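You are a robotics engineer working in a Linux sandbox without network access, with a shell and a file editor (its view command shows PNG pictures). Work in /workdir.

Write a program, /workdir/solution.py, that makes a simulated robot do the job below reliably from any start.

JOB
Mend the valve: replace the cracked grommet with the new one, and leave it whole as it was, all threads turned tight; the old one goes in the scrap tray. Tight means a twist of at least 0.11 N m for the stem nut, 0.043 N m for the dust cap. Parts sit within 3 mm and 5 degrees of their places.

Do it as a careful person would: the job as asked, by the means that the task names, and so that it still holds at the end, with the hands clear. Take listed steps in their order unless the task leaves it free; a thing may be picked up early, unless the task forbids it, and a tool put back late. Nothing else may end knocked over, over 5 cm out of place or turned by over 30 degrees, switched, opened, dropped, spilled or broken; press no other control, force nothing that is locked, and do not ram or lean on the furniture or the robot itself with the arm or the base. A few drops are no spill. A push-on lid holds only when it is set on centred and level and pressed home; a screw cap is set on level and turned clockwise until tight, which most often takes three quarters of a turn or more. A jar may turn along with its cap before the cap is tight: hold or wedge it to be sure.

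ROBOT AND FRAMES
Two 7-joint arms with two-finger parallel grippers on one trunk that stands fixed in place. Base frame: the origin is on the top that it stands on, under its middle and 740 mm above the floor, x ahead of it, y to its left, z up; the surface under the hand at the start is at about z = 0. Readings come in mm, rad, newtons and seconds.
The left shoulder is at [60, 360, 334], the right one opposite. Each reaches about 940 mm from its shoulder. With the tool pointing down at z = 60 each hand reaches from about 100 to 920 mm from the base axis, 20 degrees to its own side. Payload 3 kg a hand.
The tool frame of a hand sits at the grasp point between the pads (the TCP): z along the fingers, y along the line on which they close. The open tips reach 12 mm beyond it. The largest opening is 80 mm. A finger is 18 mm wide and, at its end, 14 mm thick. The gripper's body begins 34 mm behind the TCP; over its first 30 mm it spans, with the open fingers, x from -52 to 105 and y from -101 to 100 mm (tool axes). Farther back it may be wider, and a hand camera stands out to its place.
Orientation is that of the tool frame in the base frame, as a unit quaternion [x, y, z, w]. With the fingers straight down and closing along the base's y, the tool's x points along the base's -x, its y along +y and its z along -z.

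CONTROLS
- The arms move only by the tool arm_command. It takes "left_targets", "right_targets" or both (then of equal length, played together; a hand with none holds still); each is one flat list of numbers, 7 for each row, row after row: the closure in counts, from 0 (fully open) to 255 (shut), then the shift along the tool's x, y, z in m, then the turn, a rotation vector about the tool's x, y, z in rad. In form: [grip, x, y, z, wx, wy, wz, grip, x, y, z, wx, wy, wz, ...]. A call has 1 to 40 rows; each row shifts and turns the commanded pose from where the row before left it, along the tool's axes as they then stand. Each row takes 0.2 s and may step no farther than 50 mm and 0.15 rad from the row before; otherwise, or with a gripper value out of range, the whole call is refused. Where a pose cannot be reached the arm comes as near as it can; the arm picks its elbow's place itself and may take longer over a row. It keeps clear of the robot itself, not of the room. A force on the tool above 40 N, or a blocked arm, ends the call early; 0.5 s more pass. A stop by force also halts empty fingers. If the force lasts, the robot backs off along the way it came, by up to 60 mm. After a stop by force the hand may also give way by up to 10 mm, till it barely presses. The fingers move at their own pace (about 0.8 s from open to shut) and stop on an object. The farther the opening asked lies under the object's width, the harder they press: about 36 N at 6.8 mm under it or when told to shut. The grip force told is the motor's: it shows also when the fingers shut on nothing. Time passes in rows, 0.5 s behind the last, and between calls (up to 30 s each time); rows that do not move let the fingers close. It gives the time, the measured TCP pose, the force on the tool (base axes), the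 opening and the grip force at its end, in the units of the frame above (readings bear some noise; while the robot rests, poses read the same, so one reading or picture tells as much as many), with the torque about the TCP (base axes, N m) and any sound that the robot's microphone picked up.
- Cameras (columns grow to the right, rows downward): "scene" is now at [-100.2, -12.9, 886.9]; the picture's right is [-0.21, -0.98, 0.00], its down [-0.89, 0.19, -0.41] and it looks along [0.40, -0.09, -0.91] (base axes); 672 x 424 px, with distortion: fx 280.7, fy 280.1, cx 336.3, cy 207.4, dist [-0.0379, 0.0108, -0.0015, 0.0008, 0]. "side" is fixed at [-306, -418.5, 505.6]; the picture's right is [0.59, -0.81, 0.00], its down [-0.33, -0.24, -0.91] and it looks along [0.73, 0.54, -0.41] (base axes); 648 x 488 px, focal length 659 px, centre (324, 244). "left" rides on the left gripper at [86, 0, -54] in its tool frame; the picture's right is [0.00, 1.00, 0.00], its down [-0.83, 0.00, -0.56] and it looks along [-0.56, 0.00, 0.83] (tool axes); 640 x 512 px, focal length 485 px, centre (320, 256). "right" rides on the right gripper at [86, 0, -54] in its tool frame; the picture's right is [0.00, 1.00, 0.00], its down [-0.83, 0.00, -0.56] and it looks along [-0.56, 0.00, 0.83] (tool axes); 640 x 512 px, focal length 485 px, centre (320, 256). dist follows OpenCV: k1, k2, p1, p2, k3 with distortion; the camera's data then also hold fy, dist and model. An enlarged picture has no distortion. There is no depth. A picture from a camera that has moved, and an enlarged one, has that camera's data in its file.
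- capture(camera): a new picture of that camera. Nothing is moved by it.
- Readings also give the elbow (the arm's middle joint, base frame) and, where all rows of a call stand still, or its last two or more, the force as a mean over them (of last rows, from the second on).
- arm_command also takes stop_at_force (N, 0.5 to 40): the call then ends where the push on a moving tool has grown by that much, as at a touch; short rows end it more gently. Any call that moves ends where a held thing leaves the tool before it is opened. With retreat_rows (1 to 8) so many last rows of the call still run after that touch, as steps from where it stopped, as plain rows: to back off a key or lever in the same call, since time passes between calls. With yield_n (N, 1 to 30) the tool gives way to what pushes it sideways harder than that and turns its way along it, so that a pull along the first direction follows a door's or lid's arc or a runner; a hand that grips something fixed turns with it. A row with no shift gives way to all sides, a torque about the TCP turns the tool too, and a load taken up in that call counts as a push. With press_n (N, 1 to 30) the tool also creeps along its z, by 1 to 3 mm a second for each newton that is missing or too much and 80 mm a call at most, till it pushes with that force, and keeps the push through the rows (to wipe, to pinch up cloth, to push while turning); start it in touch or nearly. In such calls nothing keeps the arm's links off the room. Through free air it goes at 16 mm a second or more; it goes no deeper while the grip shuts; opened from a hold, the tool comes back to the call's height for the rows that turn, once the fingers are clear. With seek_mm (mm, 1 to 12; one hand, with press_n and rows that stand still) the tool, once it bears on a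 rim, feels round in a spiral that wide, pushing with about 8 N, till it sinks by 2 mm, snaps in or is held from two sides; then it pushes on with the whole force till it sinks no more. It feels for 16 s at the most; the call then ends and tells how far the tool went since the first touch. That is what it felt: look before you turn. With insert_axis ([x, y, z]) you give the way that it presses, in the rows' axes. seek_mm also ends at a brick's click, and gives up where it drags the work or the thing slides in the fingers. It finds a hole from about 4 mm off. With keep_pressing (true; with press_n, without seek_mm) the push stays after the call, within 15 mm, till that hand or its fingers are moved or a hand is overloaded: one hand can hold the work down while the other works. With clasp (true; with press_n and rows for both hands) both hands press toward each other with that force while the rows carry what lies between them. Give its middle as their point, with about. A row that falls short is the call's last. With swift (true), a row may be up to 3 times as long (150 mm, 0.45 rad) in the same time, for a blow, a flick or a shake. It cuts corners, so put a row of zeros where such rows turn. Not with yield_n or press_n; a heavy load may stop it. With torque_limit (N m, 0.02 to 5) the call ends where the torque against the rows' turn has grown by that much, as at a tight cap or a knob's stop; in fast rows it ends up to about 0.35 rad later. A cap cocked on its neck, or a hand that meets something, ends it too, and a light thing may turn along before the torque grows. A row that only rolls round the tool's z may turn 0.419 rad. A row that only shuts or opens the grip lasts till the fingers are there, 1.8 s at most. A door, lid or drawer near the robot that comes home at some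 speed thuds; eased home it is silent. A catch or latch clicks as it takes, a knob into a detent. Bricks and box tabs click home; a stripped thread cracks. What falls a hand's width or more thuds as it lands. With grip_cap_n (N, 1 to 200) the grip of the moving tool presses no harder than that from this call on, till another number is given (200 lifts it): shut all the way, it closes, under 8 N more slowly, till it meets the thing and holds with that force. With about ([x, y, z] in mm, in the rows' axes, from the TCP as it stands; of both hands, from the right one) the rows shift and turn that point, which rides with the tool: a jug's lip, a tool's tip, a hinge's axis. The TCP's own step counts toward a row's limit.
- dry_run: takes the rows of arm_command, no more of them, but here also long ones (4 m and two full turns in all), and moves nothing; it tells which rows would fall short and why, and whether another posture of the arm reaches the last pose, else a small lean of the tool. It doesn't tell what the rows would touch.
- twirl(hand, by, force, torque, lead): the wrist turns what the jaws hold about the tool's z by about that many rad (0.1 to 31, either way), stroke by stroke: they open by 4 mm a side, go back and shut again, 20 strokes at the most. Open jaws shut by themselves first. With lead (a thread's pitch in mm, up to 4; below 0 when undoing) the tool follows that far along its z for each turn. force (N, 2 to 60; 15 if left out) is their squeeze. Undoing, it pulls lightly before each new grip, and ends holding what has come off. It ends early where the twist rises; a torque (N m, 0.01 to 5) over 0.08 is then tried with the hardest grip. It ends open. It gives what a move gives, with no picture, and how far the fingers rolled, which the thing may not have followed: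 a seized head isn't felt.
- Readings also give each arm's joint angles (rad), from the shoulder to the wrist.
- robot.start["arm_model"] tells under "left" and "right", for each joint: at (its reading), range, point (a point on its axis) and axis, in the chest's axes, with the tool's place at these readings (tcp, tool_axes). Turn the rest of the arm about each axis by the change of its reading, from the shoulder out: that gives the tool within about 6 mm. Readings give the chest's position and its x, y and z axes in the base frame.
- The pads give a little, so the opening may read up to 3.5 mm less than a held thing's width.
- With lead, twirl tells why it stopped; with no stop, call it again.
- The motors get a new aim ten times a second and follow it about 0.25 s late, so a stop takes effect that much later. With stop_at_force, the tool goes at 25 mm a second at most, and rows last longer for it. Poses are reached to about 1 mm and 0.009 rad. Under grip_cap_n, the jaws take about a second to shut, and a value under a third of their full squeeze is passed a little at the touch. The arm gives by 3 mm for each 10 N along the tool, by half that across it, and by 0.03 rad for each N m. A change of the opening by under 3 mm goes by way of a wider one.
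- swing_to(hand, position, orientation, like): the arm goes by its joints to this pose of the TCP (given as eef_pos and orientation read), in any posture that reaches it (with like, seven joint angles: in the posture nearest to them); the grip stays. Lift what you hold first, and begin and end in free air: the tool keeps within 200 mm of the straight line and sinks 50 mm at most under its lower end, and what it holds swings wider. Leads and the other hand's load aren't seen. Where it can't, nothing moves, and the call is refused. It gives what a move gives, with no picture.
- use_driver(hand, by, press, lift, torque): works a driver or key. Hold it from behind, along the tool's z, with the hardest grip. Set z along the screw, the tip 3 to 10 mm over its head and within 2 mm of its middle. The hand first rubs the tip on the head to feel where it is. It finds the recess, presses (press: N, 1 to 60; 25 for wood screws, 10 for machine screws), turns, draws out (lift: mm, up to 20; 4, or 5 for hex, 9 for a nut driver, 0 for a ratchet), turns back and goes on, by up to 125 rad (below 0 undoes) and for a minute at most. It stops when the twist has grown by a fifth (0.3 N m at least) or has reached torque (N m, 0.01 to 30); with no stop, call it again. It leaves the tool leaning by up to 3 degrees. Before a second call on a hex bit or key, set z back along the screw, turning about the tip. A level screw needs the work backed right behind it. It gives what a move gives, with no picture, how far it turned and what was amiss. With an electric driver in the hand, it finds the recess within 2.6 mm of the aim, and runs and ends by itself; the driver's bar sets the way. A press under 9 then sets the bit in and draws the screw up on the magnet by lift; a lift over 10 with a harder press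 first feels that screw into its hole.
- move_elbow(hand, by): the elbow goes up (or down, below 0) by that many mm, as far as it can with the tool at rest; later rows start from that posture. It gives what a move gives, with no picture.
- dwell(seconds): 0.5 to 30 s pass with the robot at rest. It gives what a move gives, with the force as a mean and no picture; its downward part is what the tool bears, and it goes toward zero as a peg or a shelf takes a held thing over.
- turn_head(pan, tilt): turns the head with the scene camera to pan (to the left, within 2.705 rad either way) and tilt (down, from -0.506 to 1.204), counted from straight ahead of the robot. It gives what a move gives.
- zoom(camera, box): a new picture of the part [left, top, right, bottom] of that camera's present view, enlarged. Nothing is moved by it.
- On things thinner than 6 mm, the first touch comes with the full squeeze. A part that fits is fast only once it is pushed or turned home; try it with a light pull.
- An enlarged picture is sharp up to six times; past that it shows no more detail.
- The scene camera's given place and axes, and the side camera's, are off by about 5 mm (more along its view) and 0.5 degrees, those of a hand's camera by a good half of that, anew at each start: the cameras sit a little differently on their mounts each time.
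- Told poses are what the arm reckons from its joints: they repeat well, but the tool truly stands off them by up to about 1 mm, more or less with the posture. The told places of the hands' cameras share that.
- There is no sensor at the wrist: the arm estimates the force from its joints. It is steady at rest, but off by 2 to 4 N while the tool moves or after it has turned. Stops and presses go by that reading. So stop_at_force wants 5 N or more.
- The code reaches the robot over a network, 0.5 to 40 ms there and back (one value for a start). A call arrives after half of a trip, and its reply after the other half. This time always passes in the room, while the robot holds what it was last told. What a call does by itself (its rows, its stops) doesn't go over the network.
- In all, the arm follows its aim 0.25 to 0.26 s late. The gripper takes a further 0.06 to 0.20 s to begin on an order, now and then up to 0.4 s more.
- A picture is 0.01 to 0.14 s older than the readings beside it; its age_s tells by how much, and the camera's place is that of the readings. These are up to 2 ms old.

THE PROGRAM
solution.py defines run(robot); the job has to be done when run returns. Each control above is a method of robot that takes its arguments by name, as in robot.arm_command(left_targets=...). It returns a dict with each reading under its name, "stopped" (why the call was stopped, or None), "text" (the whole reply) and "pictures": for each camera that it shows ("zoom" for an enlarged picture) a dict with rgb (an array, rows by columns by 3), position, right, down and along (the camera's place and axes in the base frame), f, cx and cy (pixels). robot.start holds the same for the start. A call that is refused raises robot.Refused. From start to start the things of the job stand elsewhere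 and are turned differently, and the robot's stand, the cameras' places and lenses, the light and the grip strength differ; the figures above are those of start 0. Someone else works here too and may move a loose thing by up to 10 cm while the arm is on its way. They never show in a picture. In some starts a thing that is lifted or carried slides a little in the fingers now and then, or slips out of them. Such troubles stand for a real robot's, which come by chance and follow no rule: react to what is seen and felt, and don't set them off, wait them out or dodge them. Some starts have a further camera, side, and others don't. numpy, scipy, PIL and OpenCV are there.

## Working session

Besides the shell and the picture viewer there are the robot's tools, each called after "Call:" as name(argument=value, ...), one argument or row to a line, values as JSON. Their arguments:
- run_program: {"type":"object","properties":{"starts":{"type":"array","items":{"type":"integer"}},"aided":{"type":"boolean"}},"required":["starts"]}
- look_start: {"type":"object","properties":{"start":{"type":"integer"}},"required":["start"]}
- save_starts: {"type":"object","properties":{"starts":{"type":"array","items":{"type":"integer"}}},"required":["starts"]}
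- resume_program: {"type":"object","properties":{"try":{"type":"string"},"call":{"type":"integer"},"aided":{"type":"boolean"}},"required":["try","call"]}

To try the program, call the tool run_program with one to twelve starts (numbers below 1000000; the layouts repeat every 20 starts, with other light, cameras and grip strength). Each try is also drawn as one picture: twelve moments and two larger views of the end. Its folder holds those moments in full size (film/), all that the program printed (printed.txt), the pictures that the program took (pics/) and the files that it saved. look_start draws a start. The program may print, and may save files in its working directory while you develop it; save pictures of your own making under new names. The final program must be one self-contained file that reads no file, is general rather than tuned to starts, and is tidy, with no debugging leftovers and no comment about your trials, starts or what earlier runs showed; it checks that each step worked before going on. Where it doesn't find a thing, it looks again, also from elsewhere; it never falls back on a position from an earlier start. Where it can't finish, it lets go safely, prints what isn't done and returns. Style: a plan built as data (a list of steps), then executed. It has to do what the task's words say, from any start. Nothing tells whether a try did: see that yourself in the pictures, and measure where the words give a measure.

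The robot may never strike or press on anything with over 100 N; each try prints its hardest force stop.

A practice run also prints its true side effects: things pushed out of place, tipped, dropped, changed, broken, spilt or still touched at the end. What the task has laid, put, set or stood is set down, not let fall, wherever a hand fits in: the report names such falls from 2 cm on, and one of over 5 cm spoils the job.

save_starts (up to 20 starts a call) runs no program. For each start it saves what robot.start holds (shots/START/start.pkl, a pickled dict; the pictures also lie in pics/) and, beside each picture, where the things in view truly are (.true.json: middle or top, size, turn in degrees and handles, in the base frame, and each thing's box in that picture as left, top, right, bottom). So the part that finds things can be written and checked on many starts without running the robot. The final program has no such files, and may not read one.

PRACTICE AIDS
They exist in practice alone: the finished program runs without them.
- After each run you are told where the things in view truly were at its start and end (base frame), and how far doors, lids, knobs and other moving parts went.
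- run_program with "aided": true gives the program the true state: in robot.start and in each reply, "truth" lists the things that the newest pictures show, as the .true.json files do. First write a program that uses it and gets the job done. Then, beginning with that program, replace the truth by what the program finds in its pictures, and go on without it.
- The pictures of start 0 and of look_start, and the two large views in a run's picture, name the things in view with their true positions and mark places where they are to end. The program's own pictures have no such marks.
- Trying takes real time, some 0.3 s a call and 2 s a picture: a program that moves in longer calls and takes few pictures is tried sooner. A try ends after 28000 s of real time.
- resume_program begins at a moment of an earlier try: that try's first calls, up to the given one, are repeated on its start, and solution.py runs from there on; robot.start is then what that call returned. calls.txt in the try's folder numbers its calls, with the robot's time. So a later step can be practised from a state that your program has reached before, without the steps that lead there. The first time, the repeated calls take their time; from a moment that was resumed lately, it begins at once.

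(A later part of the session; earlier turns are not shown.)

View /workdir/pics/m0.png

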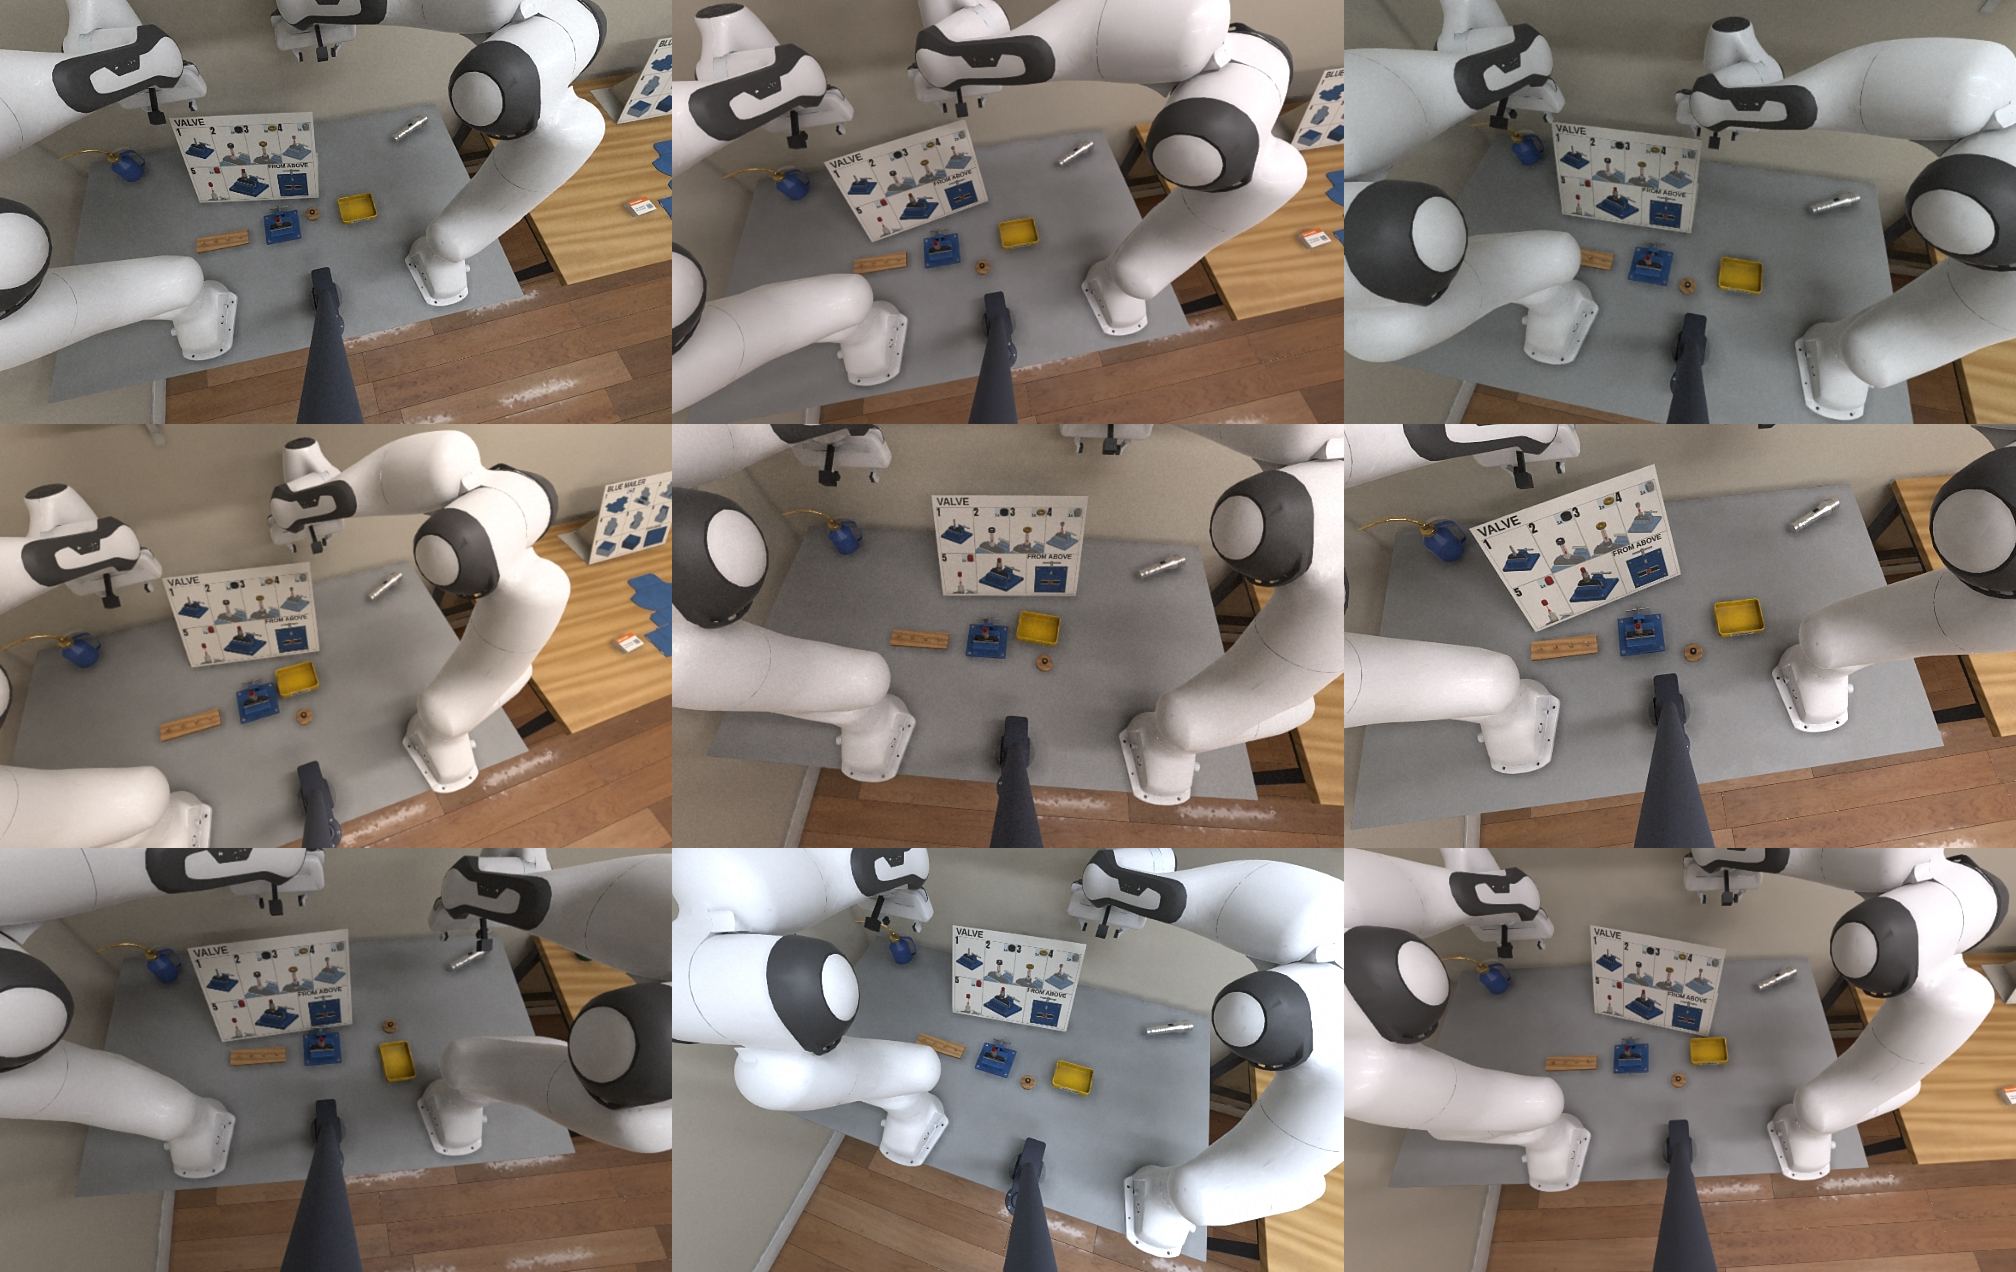

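View /workdir/pics/m1.png

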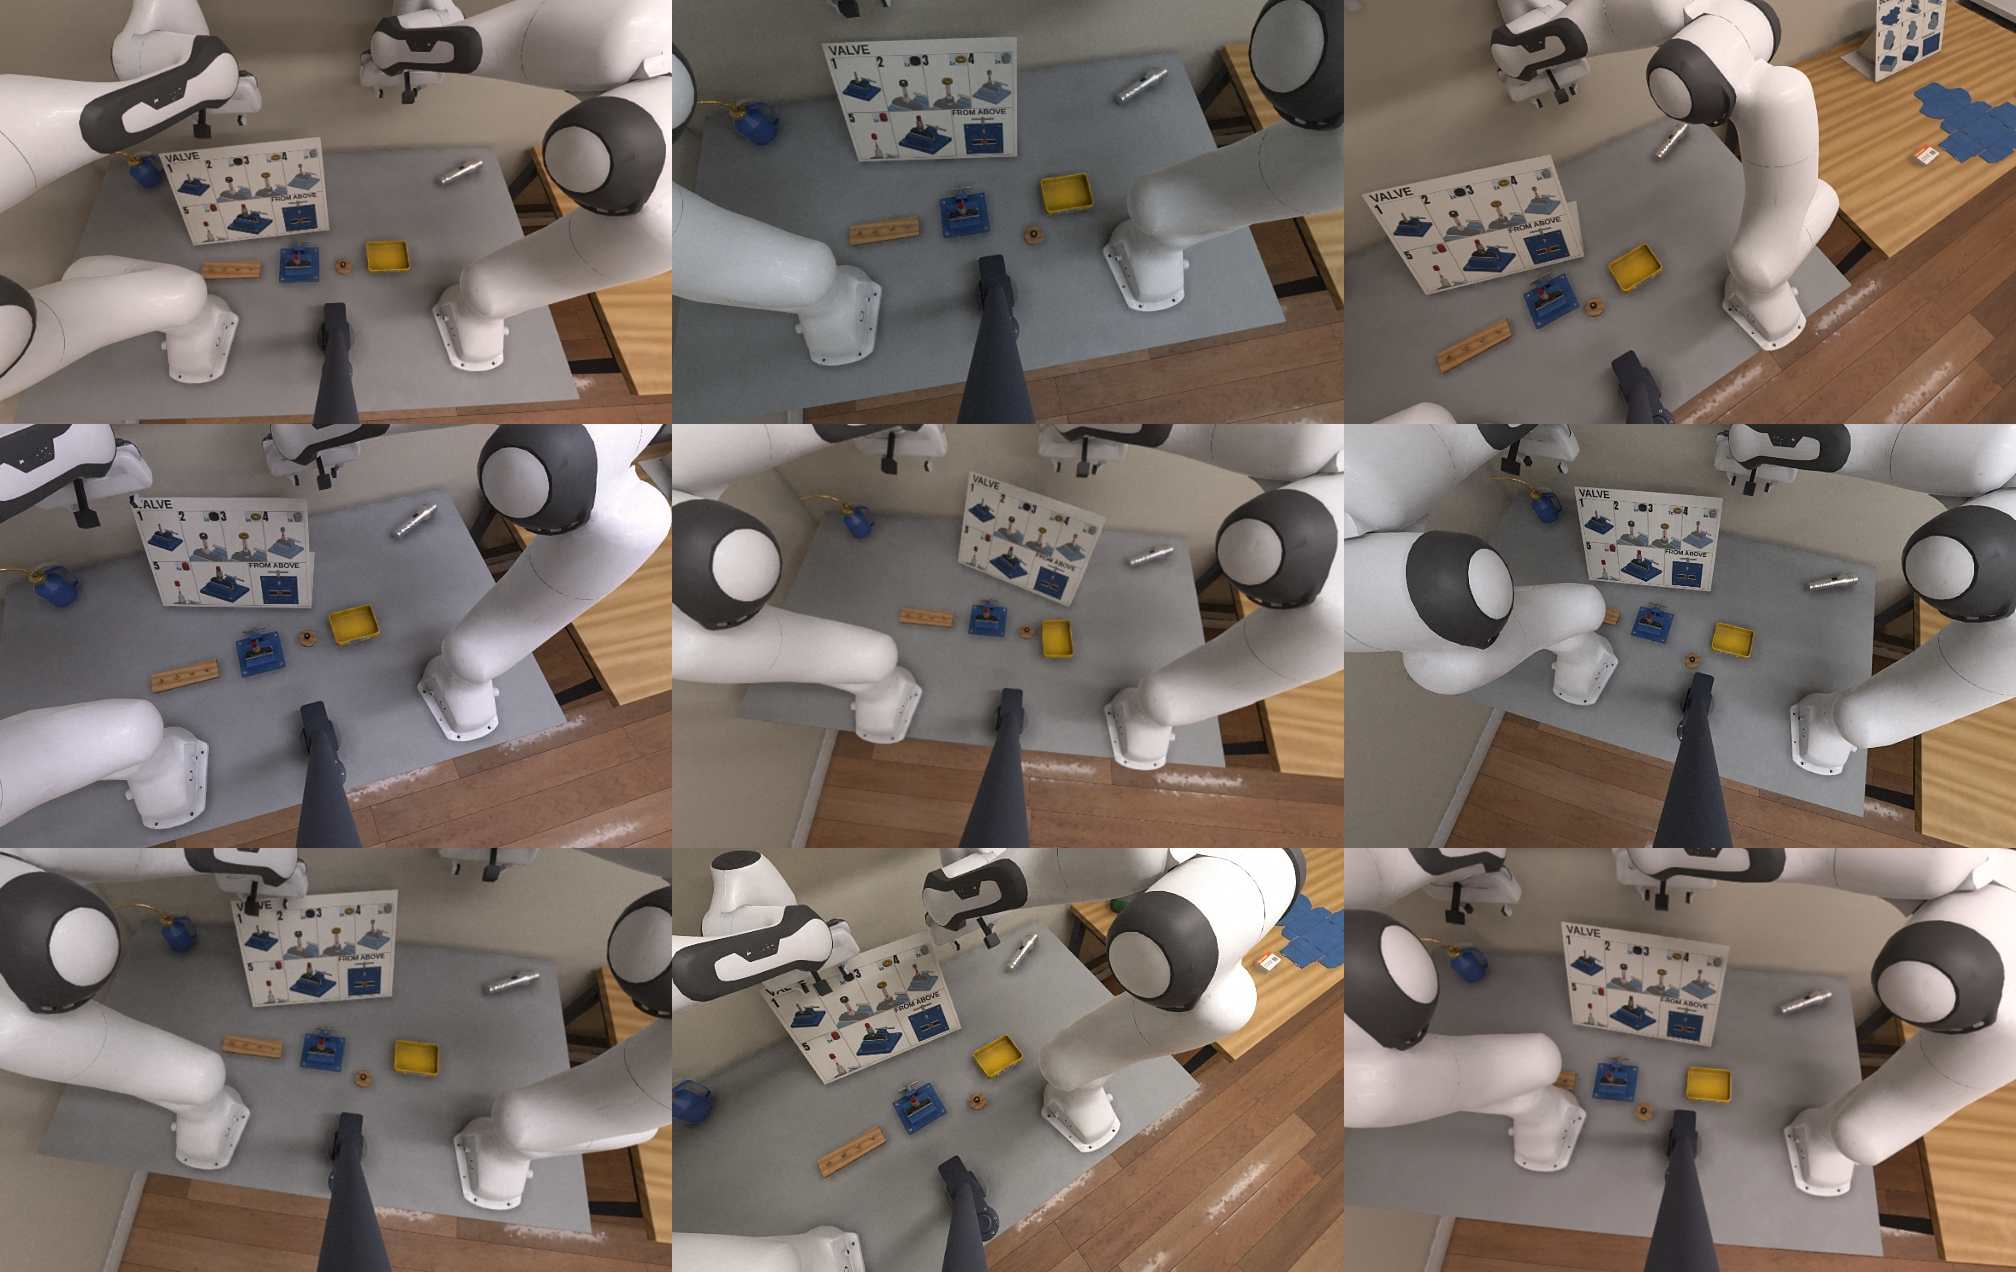

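```bash
cd /workdir; cat > solution.py <<'EOF'
import numpy as np
def run(robot):
    print([a for a in dir(robot) if not a.startswith('_')])
    for cam,box in [('scene',[165,105,325,210]),('scene',[252,195,312,250]),('scene',[190,215,260,265]),('scene',[295,195,330,230]),('side',[200,270,310,380]),('side',[225,275,280,330]),('side',[110,260,220,340]),('side',[305,335,365,385]),('side',[190,90,470,360])]:
        r=robot.zoom(camera=cam,box=box)
        print(r['text'], {k:(v if k!='rgb' else v.shape) for k,v in r['pictures']['zoom'].items()})
EOF
```

```text
(no output)
```

Call:
run_program(
  starts=[0],
  aided=true,
)

```text
start 0: the program ran to its end; ended at 0 s after 9 calls; force stops 0; side effects: none; picture: runs/002_start0/film.png
truly, at the start (base frame, mm): new grommet middle [287.0, -8.0, 20.0], turned -80.0 degrees; seat washer middle [250.0, 100.0, 68.0], turned -90.0 degrees; stem nut middle [250.0, 100.0, 78.0], turned -90.0 degrees; dust cap middle [250.0, 100.0, 97.0], turned -90.0 degrees; cracked grommet middle [250.0, 100.0, 62.0], turned -90.0 degrees; scrap top [270.0, -160.0, 4.0], turned -90.0 degrees; leaflet middle [472.0, 152.0, 133.0], turned -99.0 degrees; peg stand middle [250.0, 300.0, 13.0], turned -90.0 degrees
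truly, at the end (base frame, mm): new grommet middle [287.0, -8.0, 20.0], turned -80.0 degrees; seat washer middle [250.0, 100.0, 68.0], turned -90.0 degrees; stem nut middle [250.0, 100.0, 78.0], turned -90.0 degrees; dust cap middle [250.0, 100.0, 97.0], turned -90.0 degrees; cracked grommet middle [250.0, 100.0, 62.0], turned -90.0 degrees; scrap top [270.0, -160.0, 4.0], turned -90.0 degrees; leaflet middle [472.0, 152.0, 133.0], turned -99.0 degrees; peg stand middle [250.0, 300.0, 13.0], turned -90.0 degrees
108.8, 'cx': 702.6, 'cy': 411.1, 'age_s': 0.092, 'rgb': (422, 672, 3)}
7.62 times; it has an f, cx and cy of its own {'position': array([-100.2,  -12.9,  886.9]), 'right': array([-0.2108, -0.9775,  0.    ]), 'down': array([-0.8919,  0.1923, -0.4094]), 'along': array([ 0.4002, -0.0863, -0.9124]), 'f': 2140.2, 'cx': 751.7, 'cy': 94.9, 'age_s': 0.089, 'rgb': (422, 672, 3)}
8.29 times; it has an f, cx and cy of its own {'position': array([-100.2,  -12.9,  886.9]), 'right': array([-0.2108, -0.9775,  0.    ]), 'down': array([-0.8919,  0.1923, -0.4094]), 'along': array([ 0.4002, -0.0863, -0.9124]), 'f': 2327.8, 'cx': 1268.0, 'cy': -63.5, 'age_s': 0.086, 'rgb': (422, 672, 3)}
12.02 times; it has an f, cx and cy of its own {'position': array([-100.2,  -12.9,  886.9]), 'right': array([-0.2108, -0.9775,  0.    ]), 'down': array([-0.8919,  0.1923, -0.4094]), 'along': array([ 0.4002, -0.0863, -0.9124]), 'f': 3375.1, 'cx': 622.5, 'cy': 149.7, 'age_s': 0.083, 'rgb': (422, 672, 3)}
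4.44 times; it has an f, cx and cy of its own {'position': array([-306. , -418.5,  505.6]), 'right': array([ 0.5909, -0.8068,  0.    ]), 'down': array([-0.3329, -0.2438, -0.9109]), 'along': array([ 0.7349,  0.5382, -0.4126]), 'f': 2924.5, 'cx': 630.1, 'cy': -115.3, 'age_s': 0.097, 'rgb': (488, 648, 3)}
8.87 times; it has an f, cx and cy of its own {'position': array([-306. , -418.5,  505.6]), 'right': array([ 0.5909, -0.8068,  0.    ]), 'down': array([-0.3329, -0.2438, -0.9109]), 'along': array([ 0.7349,  0.5382, -0.4126]), 'f': 5849.0, 'cx': 958.4, 'cy': -275.1, 'age_s': 0.084, 'rgb': (488, 648, 3)}
5.89 times; it has an f, cx and cy of its own {'position': array([-306. , -418.5,  505.6]), 'right': array([ 0.5909, -0.8068,  0.    ]), 'down': array([-0.3329, -0.2438, -0.9109]), 'along': array([ 0.7349,  0.5382, -0.4126]), 'f': 3883.3, 'cx': 1260.7, 'cy': -85.9, 'age_s': 0.081, 'rgb': (488, 648, 3)}
9.76 times; it has an f, cx and cy of its own {'position': array([-306. , -418.5,  505.6]), 'right': array([ 0.5909, -0.8068,  0.    ]), 'down': array([-0.3329, -0.2438, -0.9109]), 'along': array([ 0.7349,  0.5382, -0.4126]), 'f': 6433.9, 'cx': 216.6, 'cy': -888.2, 'age_s': 0.077, 'rgb': (488, 648, 3)}
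1.81 times; it has an f, cx and cy of its own {'position': array([-306. , -418.5,  505.6]), 'right': array([ 0.5909, -0.8068,  0.    ]), 'down': array([-0.3329, -0.2438, -0.9109]), 'along': array([ 0.7349,  0.5382, -0.4126]), 'f': 1191.5, 'cx': 313.2, 'cy': 278.3, 'age_s': 0.074, 'rgb': (488, 648, 3)}
```

```bash
cd /workdir; ls -R runs/002_start0 | head -70; cat runs/002_start0/calls.txt; head -1 runs/002_start0/printed.txt
cat > mont.py <<'EOF'
import sys,glob
from PIL import Image, ImageDraw
def mont(files,out,cols=3,scale=1.0):
    ims=[Image.open(f).convert('RGB') for f in files]
    w=int(max(i.width for i in ims)*scale);h=int(max(i.height for i in ims)*scale)
    rows=(len(ims)+cols-1)//cols
    W=Image.new('RGB',(w*cols,h*rows))
    for k,(i,f) in enumerate(zip(ims,files)):
        i=i.resize((int(i.width*scale),int(i.height*scale)),Image.LANCZOS)
        ImageDraw.Draw(i).text((3,3),f.split('/')[-1],fill=(255,255,0))
        W.paste(i,(w*(k%cols),h*(k//cols)))
    W.save(out)
if __name__=='__main__':
    mont(sys.argv[4:],sys.argv[1],int(sys.argv[2]),float(sys.argv[3]))
EOF
python3 mont.py pics/a.png 3 1 runs/002_start0/pics/*zoom*.png
```

```text
runs/002_start0:
calls.txt
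film
film.png
pics
printed.txt
solution.py

runs/002_start0/film:
00_0s.png
01_0s.png
02_0s.png
03_0s.png
04_0s.png
05_0s.png
06_0s.png
07_0s.png
08_0s.png
09_0s.png
10_0s.png
11_0s.png

runs/002_start0/pics:
000_left.json
000_left.png
000_right.json
000_right.png
000_scene.json
000_scene.png
000_side.json
000_side.png
001_zoom.json
001_zoom.png
002_zoom.json
002_zoom.png
003_zoom.json
003_zoom.png
004_zoom.json
004_zoom.png
005_zoom.json
005_zoom.png
006_zoom.json
006_zoom.png
007_zoom.json
007_zoom.png
008_zoom.json
008_zoom.png
009_zoom.json
009_zoom.png
1 0.0 s zoom
2 0.1 s zoom
3 0.1 s zoom
4 0.1 s zoom
5 0.2 s zoom
6 0.2 s zoom
7 0.2 s zoom
8 0.2 s zoom
9 0.3 s zoom
['Refused', 'start']
```

View /workdir/pics/a.png

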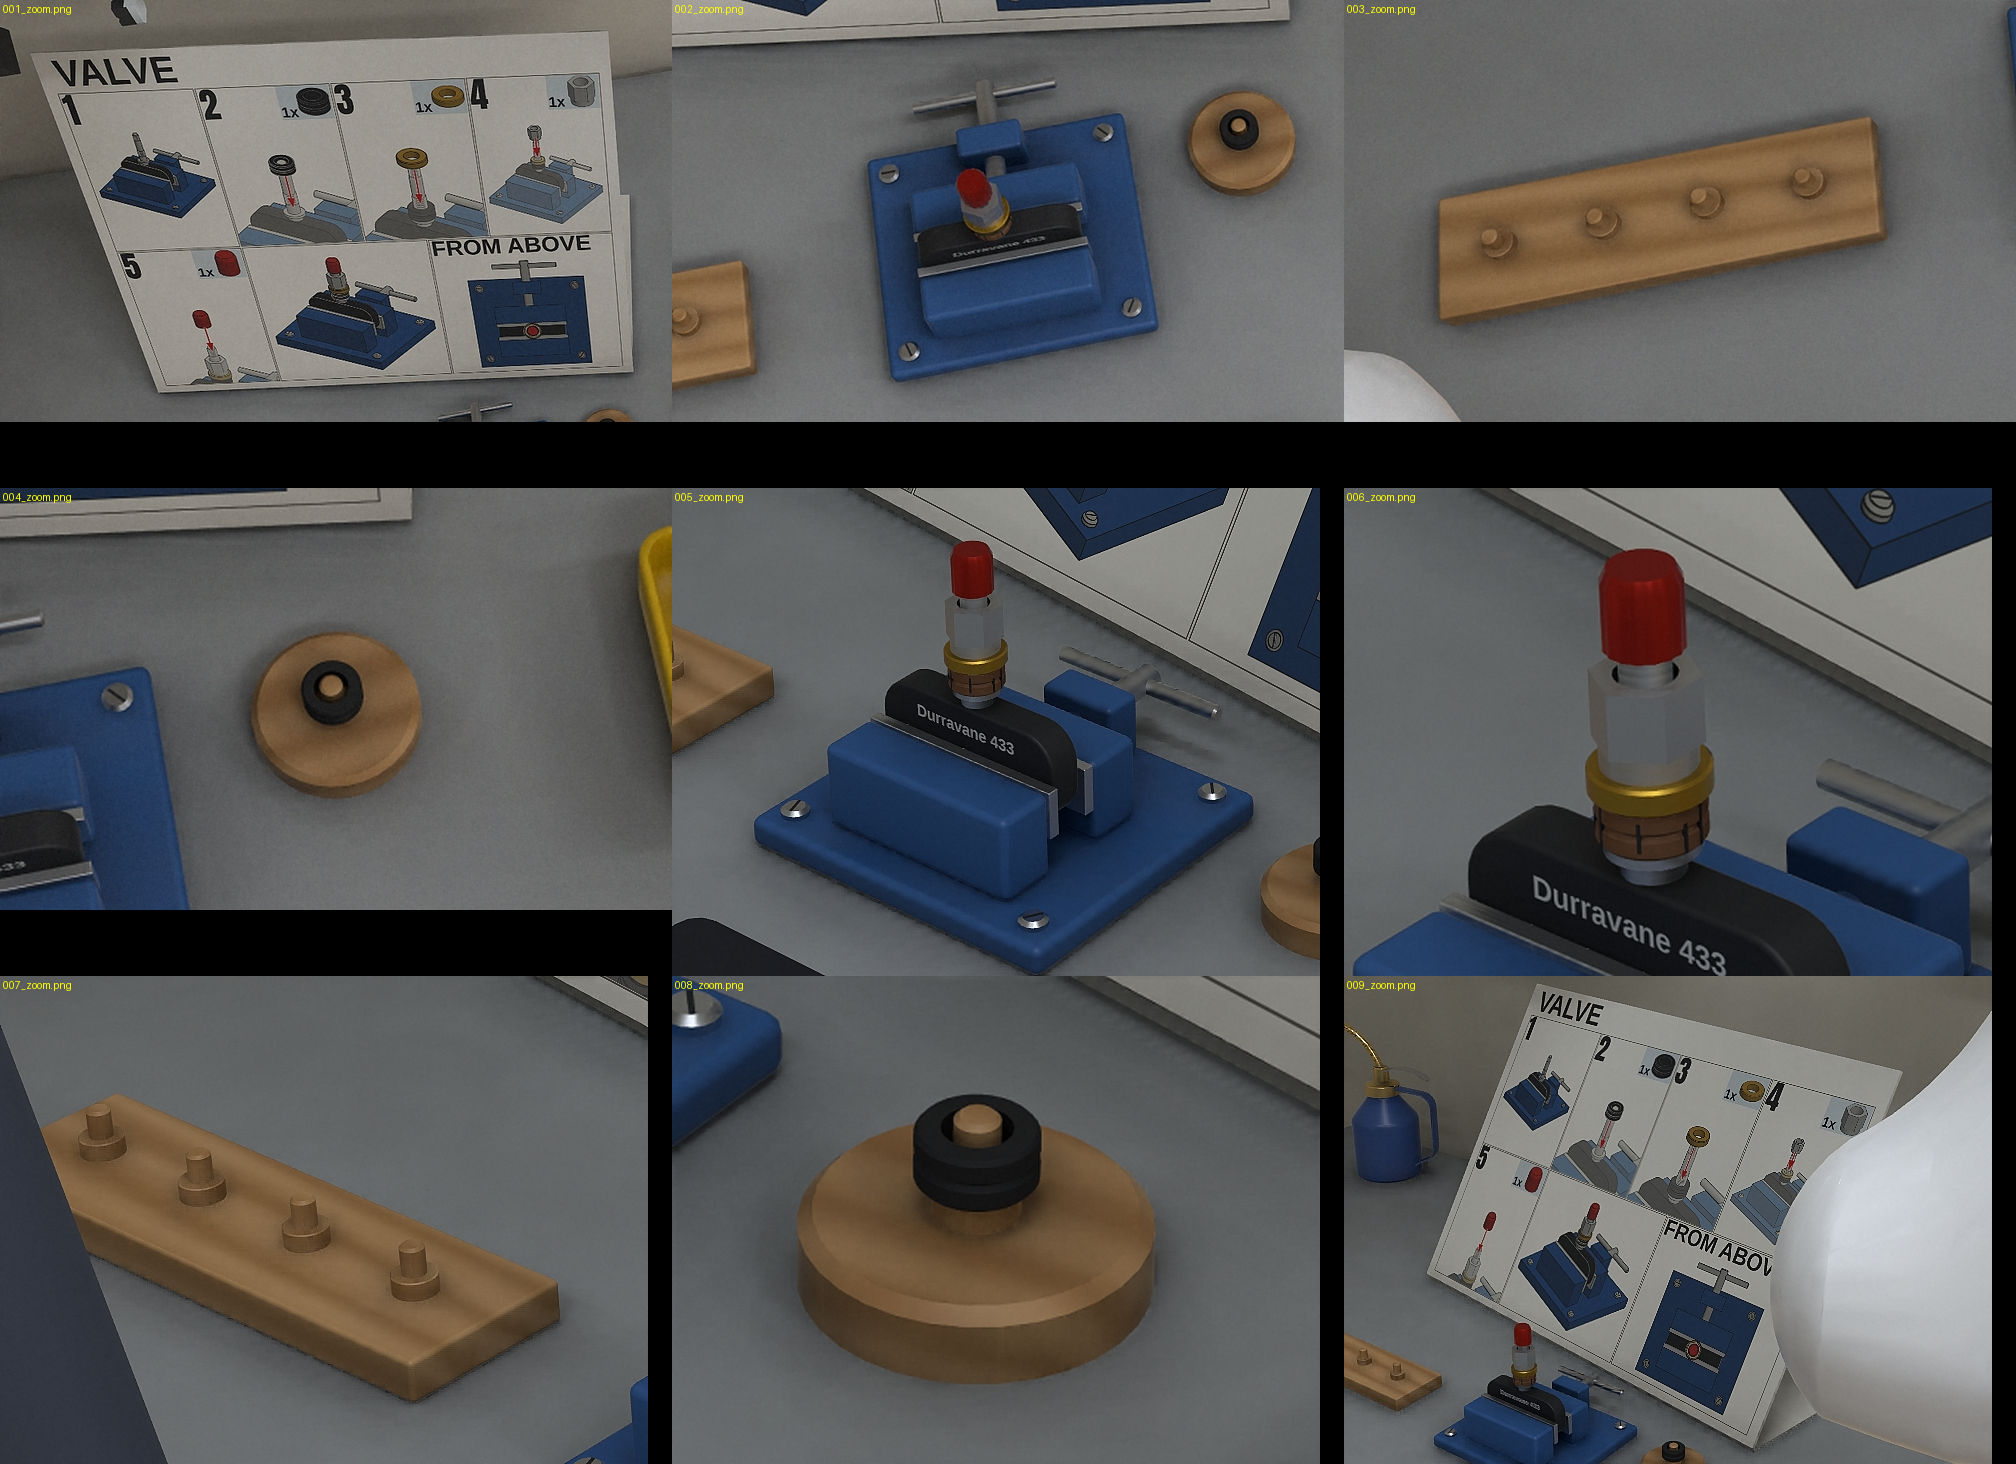

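```bash
cd /workdir; mkdir -p dev; cat > dev/lib0.py <<'EOF'
import numpy as np, math, pickle, os
from scipy.spatial.transform import Rotation as Rot
np.set_printoptions(precision=2,suppress=True,linewidth=200)
DOWN=np.diag([-1.,1,-1])
def down(yaw): return Rot.from_euler('z',yaw,degrees=True).as_matrix()@DOWN
class Arm:
    def __init__(s,robot,side):
        s.robot=robot;s.side=side;s.grip=0 if robot.start[side+'_width']>79 else 255;s.read(robot.start)
    def read(s,r):
        s.r=r
        s.p=np.array(r[s.side+'_eef_pos']);s.R=Rot.from_quat(r[s.side+'_orientation']).as_matrix()
        s.w=r[s.side+'_width'];s.f=np.array(r[s.side+'_wrist_force']);s.tq=np.array(r[s.side+'_torque']);s.q=np.array(r[s.side+'_joint angles'])
        return r
    def log(s,tag):
        e=Rot.from_matrix(s.R@DOWN).as_euler('zyx',degrees=True)
        extra=[l for l in s.r['text'].split('\n') if not l.startswith(('left_','right_','chest','head','time'))]
        print(tag,'t',s.r['time'],'p',s.p,'e',e,'w',s.w,'ff',s.r[s.side+'_finger_force'],'F',s.f,'T',s.r[s.side+'_torque'],'q',s.q,'stop',s.r['stopped'],extra,list(s.r.get('pictures',{})))
    def rows(s,p,R,step=40,turn=0.14,grip=None,p0=None,R0=None):
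        if grip is not None: s.grip=grip
        p0=s.p if p0 is None else p0; R0=s.R if R0 is None else R0
        p=np.array(p,float)
        rv=Rot.from_matrix(R0.T@R).as_rotvec()
        n=max(1,int(np.ceil(max(np.linalg.norm(p-p0)/step,np.linalg.norm(rv)/turn))))
        out=[];Rk=R0
        for k in range(n):
            out+=[s.grip,*(Rk.T@(p-p0)/n/1000),*(rv/n)]
            Rk=Rk@Rot.from_rotvec(rv/n).as_matrix()
        return [float(x) for x in out]
    def cmd(s,rows,**kw):
        return s.read(s.robot.arm_command(**{s.side+'_targets':rows},**kw))
    def go(s,p,R,step=40,turn=0.14,grip=None,**kw):
        return s.cmd(s.rows(p,R,step,turn,grip),**kw)
    def jaws(s,w,**kw):
        s.grip=int(round(255*(1-w/80)))
        return s.cmd([s.grip,0,0,0,0,0,0],**kw)
def proj(c,P):
    d=np.array(P,float)-c['position'];z=d@c['along']
    return np.array([c['cx']+c['f']*(d@c['right'])/z,c['cy']+c.get('fy',c['f'])*(d@c['down'])/z])
def sidezoom(robot,P,half=40,cam=None):
    c=cam or robot.start['pictures']['side'];u,v=proj(c,P)
    return robot.zoom(camera='side',box=[u-half*4/3,v-half,u+half*4/3,v+half])
def truth(r,names=('dust cap','stem nut','seat washer','cracked grommet','new grommet')):
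    print('   truth',[(t['name'],t['centre'],t['yaw'],t['tilt']) for t in r.get('truth',[]) if t['name'] in names])
EOF
cat > dev/e1.py <<'EOF'
def run(robot):
    print(os.getcwd(), type(robot.start.get('truth')))
    a=Arm(robot,'right');a.log('start')
    a.go([300,-50,380],down(45));a.log('m1')
    a.go([250,100,160],down(90));a.log('m2')
    a.cmd([0]*7);a.log('still')
    a.go([250,100,160],down(90));a.log('m2b')
    a.go([250,100,160],down(90));a.log('m2c')
    r=robot.capture(camera='right');print(r.keys(),r['text'])
    a.go([250,100,125],down(90),grip=150);a.log('m3')
    a.go([250,100,125],down(90));a.log('m3b')
    robot.capture(camera='right')
    robot.zoom(camera='right',box=[200,320,440,512])
    robot.capture(camera='side')
    a.go([250,100,125],down(43));a.log('m4')
    sidezoom(robot,[250,100,120])
    a.jaws(0);a.log('shut')
    sidezoom(robot,[250,100,120])
    robot.zoom(camera='right',box=[200,320,440,512])
    a.go([250,100,125],down(133));a.log('m5')
    sidezoom(robot,[250,100,120])
    a.go([250,100,125],down(100),grip=0);a.log('m6')
    sidezoom(robot,[250,100,120])
    robot.capture(camera='scene')
EOF
cat dev/lib0.py dev/e1.py > solution.py
```

```text
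(no output)
```

Call:
run_program(
  starts=[0],
  aided=true,
)

```text
start 0: the program ran to its end; ended at 16 s after 21 calls; force stops 0; side effects: none; picture: runs/003_start0/film.png
truly, at the start (base frame, mm): new grommet middle [287.0, -8.0, 20.0], turned -80.0 degrees; seat washer middle [250.0, 100.0, 68.0], turned -90.0 degrees; stem nut middle [250.0, 100.0, 78.0], turned -90.0 degrees; dust cap middle [250.0, 100.0, 97.0], turned -90.0 degrees; cracked grommet middle [250.0, 100.0, 62.0], turned -90.0 degrees; scrap top [270.0, -160.0, 4.0], turned -90.0 degrees; leaflet middle [472.0, 152.0, 133.0], turned -99.0 degrees; peg stand middle [250.0, 300.0, 13.0], turned -90.0 degrees
truly, at the end (base frame, mm): new grommet middle [287.0, -8.0, 20.0], turned -80.0 degrees; seat washer middle [250.0, 100.0, 68.0], turned -90.0 degrees; stem nut middle [250.0, 100.0, 78.0], turned -90.0 degrees; dust cap middle [250.0, 100.0, 97.0], turned -90.0 degrees; cracked grommet middle [250.0, 100.0, 62.0], turned -90.0 degrees; scrap top [270.0, -160.0, 4.0], turned -90.0 degrees; round peg block middle [287.0, -8.0, 13.0], turned -80.0 degrees; leaflet middle [472.0, 152.0, 133.0], turned -99.0 degrees; peg stand middle [250.0, 300.0, 13.0], turned -90.0 degrees; scrap tray middle [270.0, -160.0, 14.0], turned -90.0 degrees
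right joints allow a turn about the tool's z of: [2.793, -4.712]"] []
m2 t 4.1 p [250.8 100.  160.9] e [89.84  0.   -0.32] w 80.0 ff 0.1 F [ 1.5 -2.5  3.7] T [0.34, 0.14, 0.19] q [ 0.78  0.14  0.39  2.4  -0.1   0.61 -0.32] stop None ["right joints allow a turn about the tool's z of: [2.443, -4.014]"] []
still t 4.8 p [250.9  99.9 160.9] e [89.68  0.   -0.  ] w 80.0 ff 0.0 F [ 0.2 -2.3  4.3] T [0.29, -0.01, 0.14] q [ 0.78  0.14  0.4   2.4  -0.1   0.61 -0.32] stop None ["right joints allow a turn about the tool's z of: [2.443, -4.014]"] []
m2b t 5.5 p [249.6 100.2 159.8] e [90.16  0.   -0.  ] w 80.0 ff 0.1 F [ 2.4 -2.9  3.5] T [0.36, 0.24, 0.25] q [ 0.78  0.15  0.4   2.4  -0.1   0.61 -0.33] stop None ["right joints allow a turn about the tool's z of: [2.443, -4.014]"] []
m2c t 6.2 p [249.7 100.3 160. ] e [90.16  0.   -0.  ] w 80.0 ff 0.1 F [ 1.8 -2.4  2.7] T [0.33, 0.17, 0.23] q [ 0.78  0.14  0.4   2.4  -0.1   0.61 -0.33] stop None ["right joints allow a turn about the tool's z of: [2.443, -4.014]"] []
dict_keys(['stopped', 'text', 'taken', 'truth', 'pictures']) taken
m3 t 7.5 p [249.9 100.1 125.3] e [89.84 -0.08  0.08] w 33.0 ff 0.0 F [ 2.3 -4.4  5.3] T [0.54, 0.31, 0.07] q [ 0.79  0.23  0.37  2.41 -0.17  0.52 -0.27] stop None ["right joints allow a turn about the tool's z of: [2.443, -4.014]"] []
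m3b t 8.2 p [249.9 100.1 125. ] e [89.84 -0.08  0.08] w 33.0 ff 0.1 F [ 2.1 -2.2  4.1] T [0.28, 0.31, 0.08] q [ 0.79  0.23  0.37  2.41 -0.17  0.52 -0.27] stop None ["right joints allow a turn about the tool's z of: [2.443, -4.014]"] []
m4 t 10.0 p [250.3 100.2 124.8] e [42.92  0.47 -0.06] w 33.0 ff 0.2 F [0.2 1.3 2.6] T [-0.03, 0.02, 0.12] q [ 0.9   0.23  0.27  2.4  -0.11  0.53  0.5 ] stop None ["right joints allow a turn about the tool's z of: [1.745, -4.712]"] []
shut t 11.2 p [250.2 100.2 124.8] e [43.07  0.47 -0.06] w 0.0 ff 28.2 F [ 0.6 -0.1  2.6] T [0.08, 0.05, 0.15] q [ 0.9   0.23  0.27  2.4  -0.11  0.53  0.5 ] stop None ["right joints allow a turn about the tool's z of: [1.745, -4.712]"] []
m5 t 14.1 p [250.5 100.  124.3] e [133.08  -0.11  -0.05] w 0.0 ff 28.0 F [ 0.9 -3.4  5.4] T [0.37, 0.18, 0.19] q [ 0.7   0.24  0.46  2.4  -0.22  0.53 -0.99] stop None ["right joints allow a turn about the tool's z of: [3.316, -3.142]"] []
m6 t 15.7 p [250.1 100.  124.9] e [99.82  0.   -0.  ] w 79.6 ff 0.0 F [ 2.4 -3.7  4. ] T [0.43, 0.33, 0.11] q [ 0.78  0.23  0.38  2.41 -0.17  0.52 -0.44] stop None ["right joints allow a turn about the tool's z of: [2.618, -3.84]"] []
```

```bash
cd /workdir; d=$(ls -d runs/* | tail -1); cat $d/printed.txt; ls $d/pics/*.png;  python3 mont.py pics/a.png 3 1 $(ls $d/pics/*.png | grep -v /000_)
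```

```text
/workdir/runs/003_start0 <class 'list'>
start t 0.0 p [ 582.3 -101.4  380.2] e [ 0.  0. -0.] w 80.0 ff 0.1 F [0. 0. 0.] T [0.0, 0.0, 0.0] q [ 0.38  0.07  0.09  1.85 -0.01  1.22  0.47] stop None [] ['scene', 'right', 'left', 'side']
m1 t 2.1 p [299.3 -49.8 380.3] e [45.18 -0.09 -0.21] w 80.0 ff 0.1 F [ 1.2 -0.6  3.6] T [0.15, 0.11, -0.07] q [ 0.63 -0.53  0.24  2.45  0.13  1.21  0.01] stop None ["right joints allow a turn about the tool's z of: [2.793, -4.712]"] []
m2 t 4.1 p [250.8 100.  160.9] e [89.84  0.   -0.32] w 80.0 ff 0.1 F [ 1.5 -2.5  3.7] T [0.34, 0.14, 0.19] q [ 0.78  0.14  0.39  2.4  -0.1   0.61 -0.32] stop None ["right joints allow a turn about the tool's z of: [2.443, -4.014]"] []
still t 4.8 p [250.9  99.9 160.9] e [89.68  0.   -0.  ] w 80.0 ff 0.0 F [ 0.2 -2.3  4.3] T [0.29, -0.01, 0.14] q [ 0.78  0.14  0.4   2.4  -0.1   0.61 -0.32] stop None ["right joints allow a turn about the tool's z of: [2.443, -4.014]"] []
m2b t 5.5 p [249.6 100.2 159.8] e [90.16  0.   -0.  ] w 80.0 ff 0.1 F [ 2.4 -2.9  3.5] T [0.36, 0.24, 0.25] q [ 0.78  0.15  0.4   2.4  -0.1   0.61 -0.33] stop None ["right joints allow a turn about the tool's z of: [2.443, -4.014]"] []
m2c t 6.2 p [249.7 100.3 160. ] e [90.16  0.   -0.  ] w 80.0 ff 0.1 F [ 1.8 -2.4  2.7] T [0.33, 0.17, 0.23] q [ 0.78  0.14  0.4   2.4  -0.1   0.61 -0.33] stop None ["right joints allow a turn about the tool's z of: [2.443, -4.014]"] []
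dict_keys(['stopped', 'text', 'taken', 'truth', 'pictures']) taken
m3 t 7.5 p [249.9 100.1 125.3] e [89.84 -0.08  0.08] w 33.0 ff 0.0 F [ 2.3 -4.4  5.3] T [0.54, 0.31, 0.07] q [ 0.79  0.23  0.37  2.41 -0.17  0.52 -0.27] stop None ["right joints allow a turn about the tool's z of: [2.443, -4.014]"] []
m3b t 8.2 p [249.9 100.1 125. ] e [89.84 -0.08  0.08] w 33.0 ff 0.1 F [ 2.1 -2.2  4.1] T [0.28, 0.31, 0.08] q [ 0.79  0.23  0.37  2.41 -0.17  0.52 -0.27] stop None ["right joints allow a turn about the tool's z of: [2.443, -4.014]"] []
m4 t 10.0 p [250.3 100.2 124.8] e [42.92  0.47 -0.06] w 33.0 ff 0.2 F [0.2 1.3 2.6] T [-0.03, 0.02, 0.12] q [ 0.9   0.23  0.27  2.4  -0.11  0.53  0.5 ] stop None ["right joints allow a turn about the tool's z of: [1.745, -4.712]"] []
shut t 11.2 p [250.2 100.2 124.8] e [43.07  0.47 -0.06] w 0.0 ff 28.2 F [ 0.6 -0.1  2.6] T [0.08, 0.05, 0.15] q [ 0.9   0.23  0.27  2.4  -0.11  0.53  0.5 ] stop None ["right joints allow a turn about the tool's z of: [1.745, -4.712]"] []
m5 t 14.1 p [250.5 100.  124.3] e [133.08  -0.11  -0.05] w 0.0 ff 28.0 F [ 0.9 -3.4  5.4] T [0.37, 0.18, 0.19] q [ 0.7   0.24  0.46  2.4  -0.22  0.53 -0.99] stop None ["right joints allow a turn about the tool's z of: [3.316, -3.142]"] []
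m6 t 15.7 p [250.1 100.  124.9] e [99.82  0.   -0.  ] w 79.6 ff 0.0 F [ 2.4 -3.7  4. ] T [0.43, 0.33, 0.11] q [ 0.78  0.23  0.38  2.41 -0.17  0.52 -0.44] stop None ["right joints allow a turn about the tool's z of: [2.618, -3.84]"] []
runs/003_start0/pics/000_left.png
runs/003_start0/pics/000_right.png
runs/003_start0/pics/000_scene.png
runs/003_start0/pics/000_side.png
runs/003_start0/pics/007_right.png
runs/003_start0/pics/010_right.png
runs/003_start0/pics/011_zoom.png
runs/003_start0/pics/012_side.png
runs/003_start0/pics/014_zoom.png
runs/003_start0/pics/017_zoom.png
runs/003_start0/pics/018_zoom.png
runs/003_start0/pics/020_zoom.png
runs/003_start0/pics/022_zoom.png
runs/003_start0/pics/023_scene.png
```

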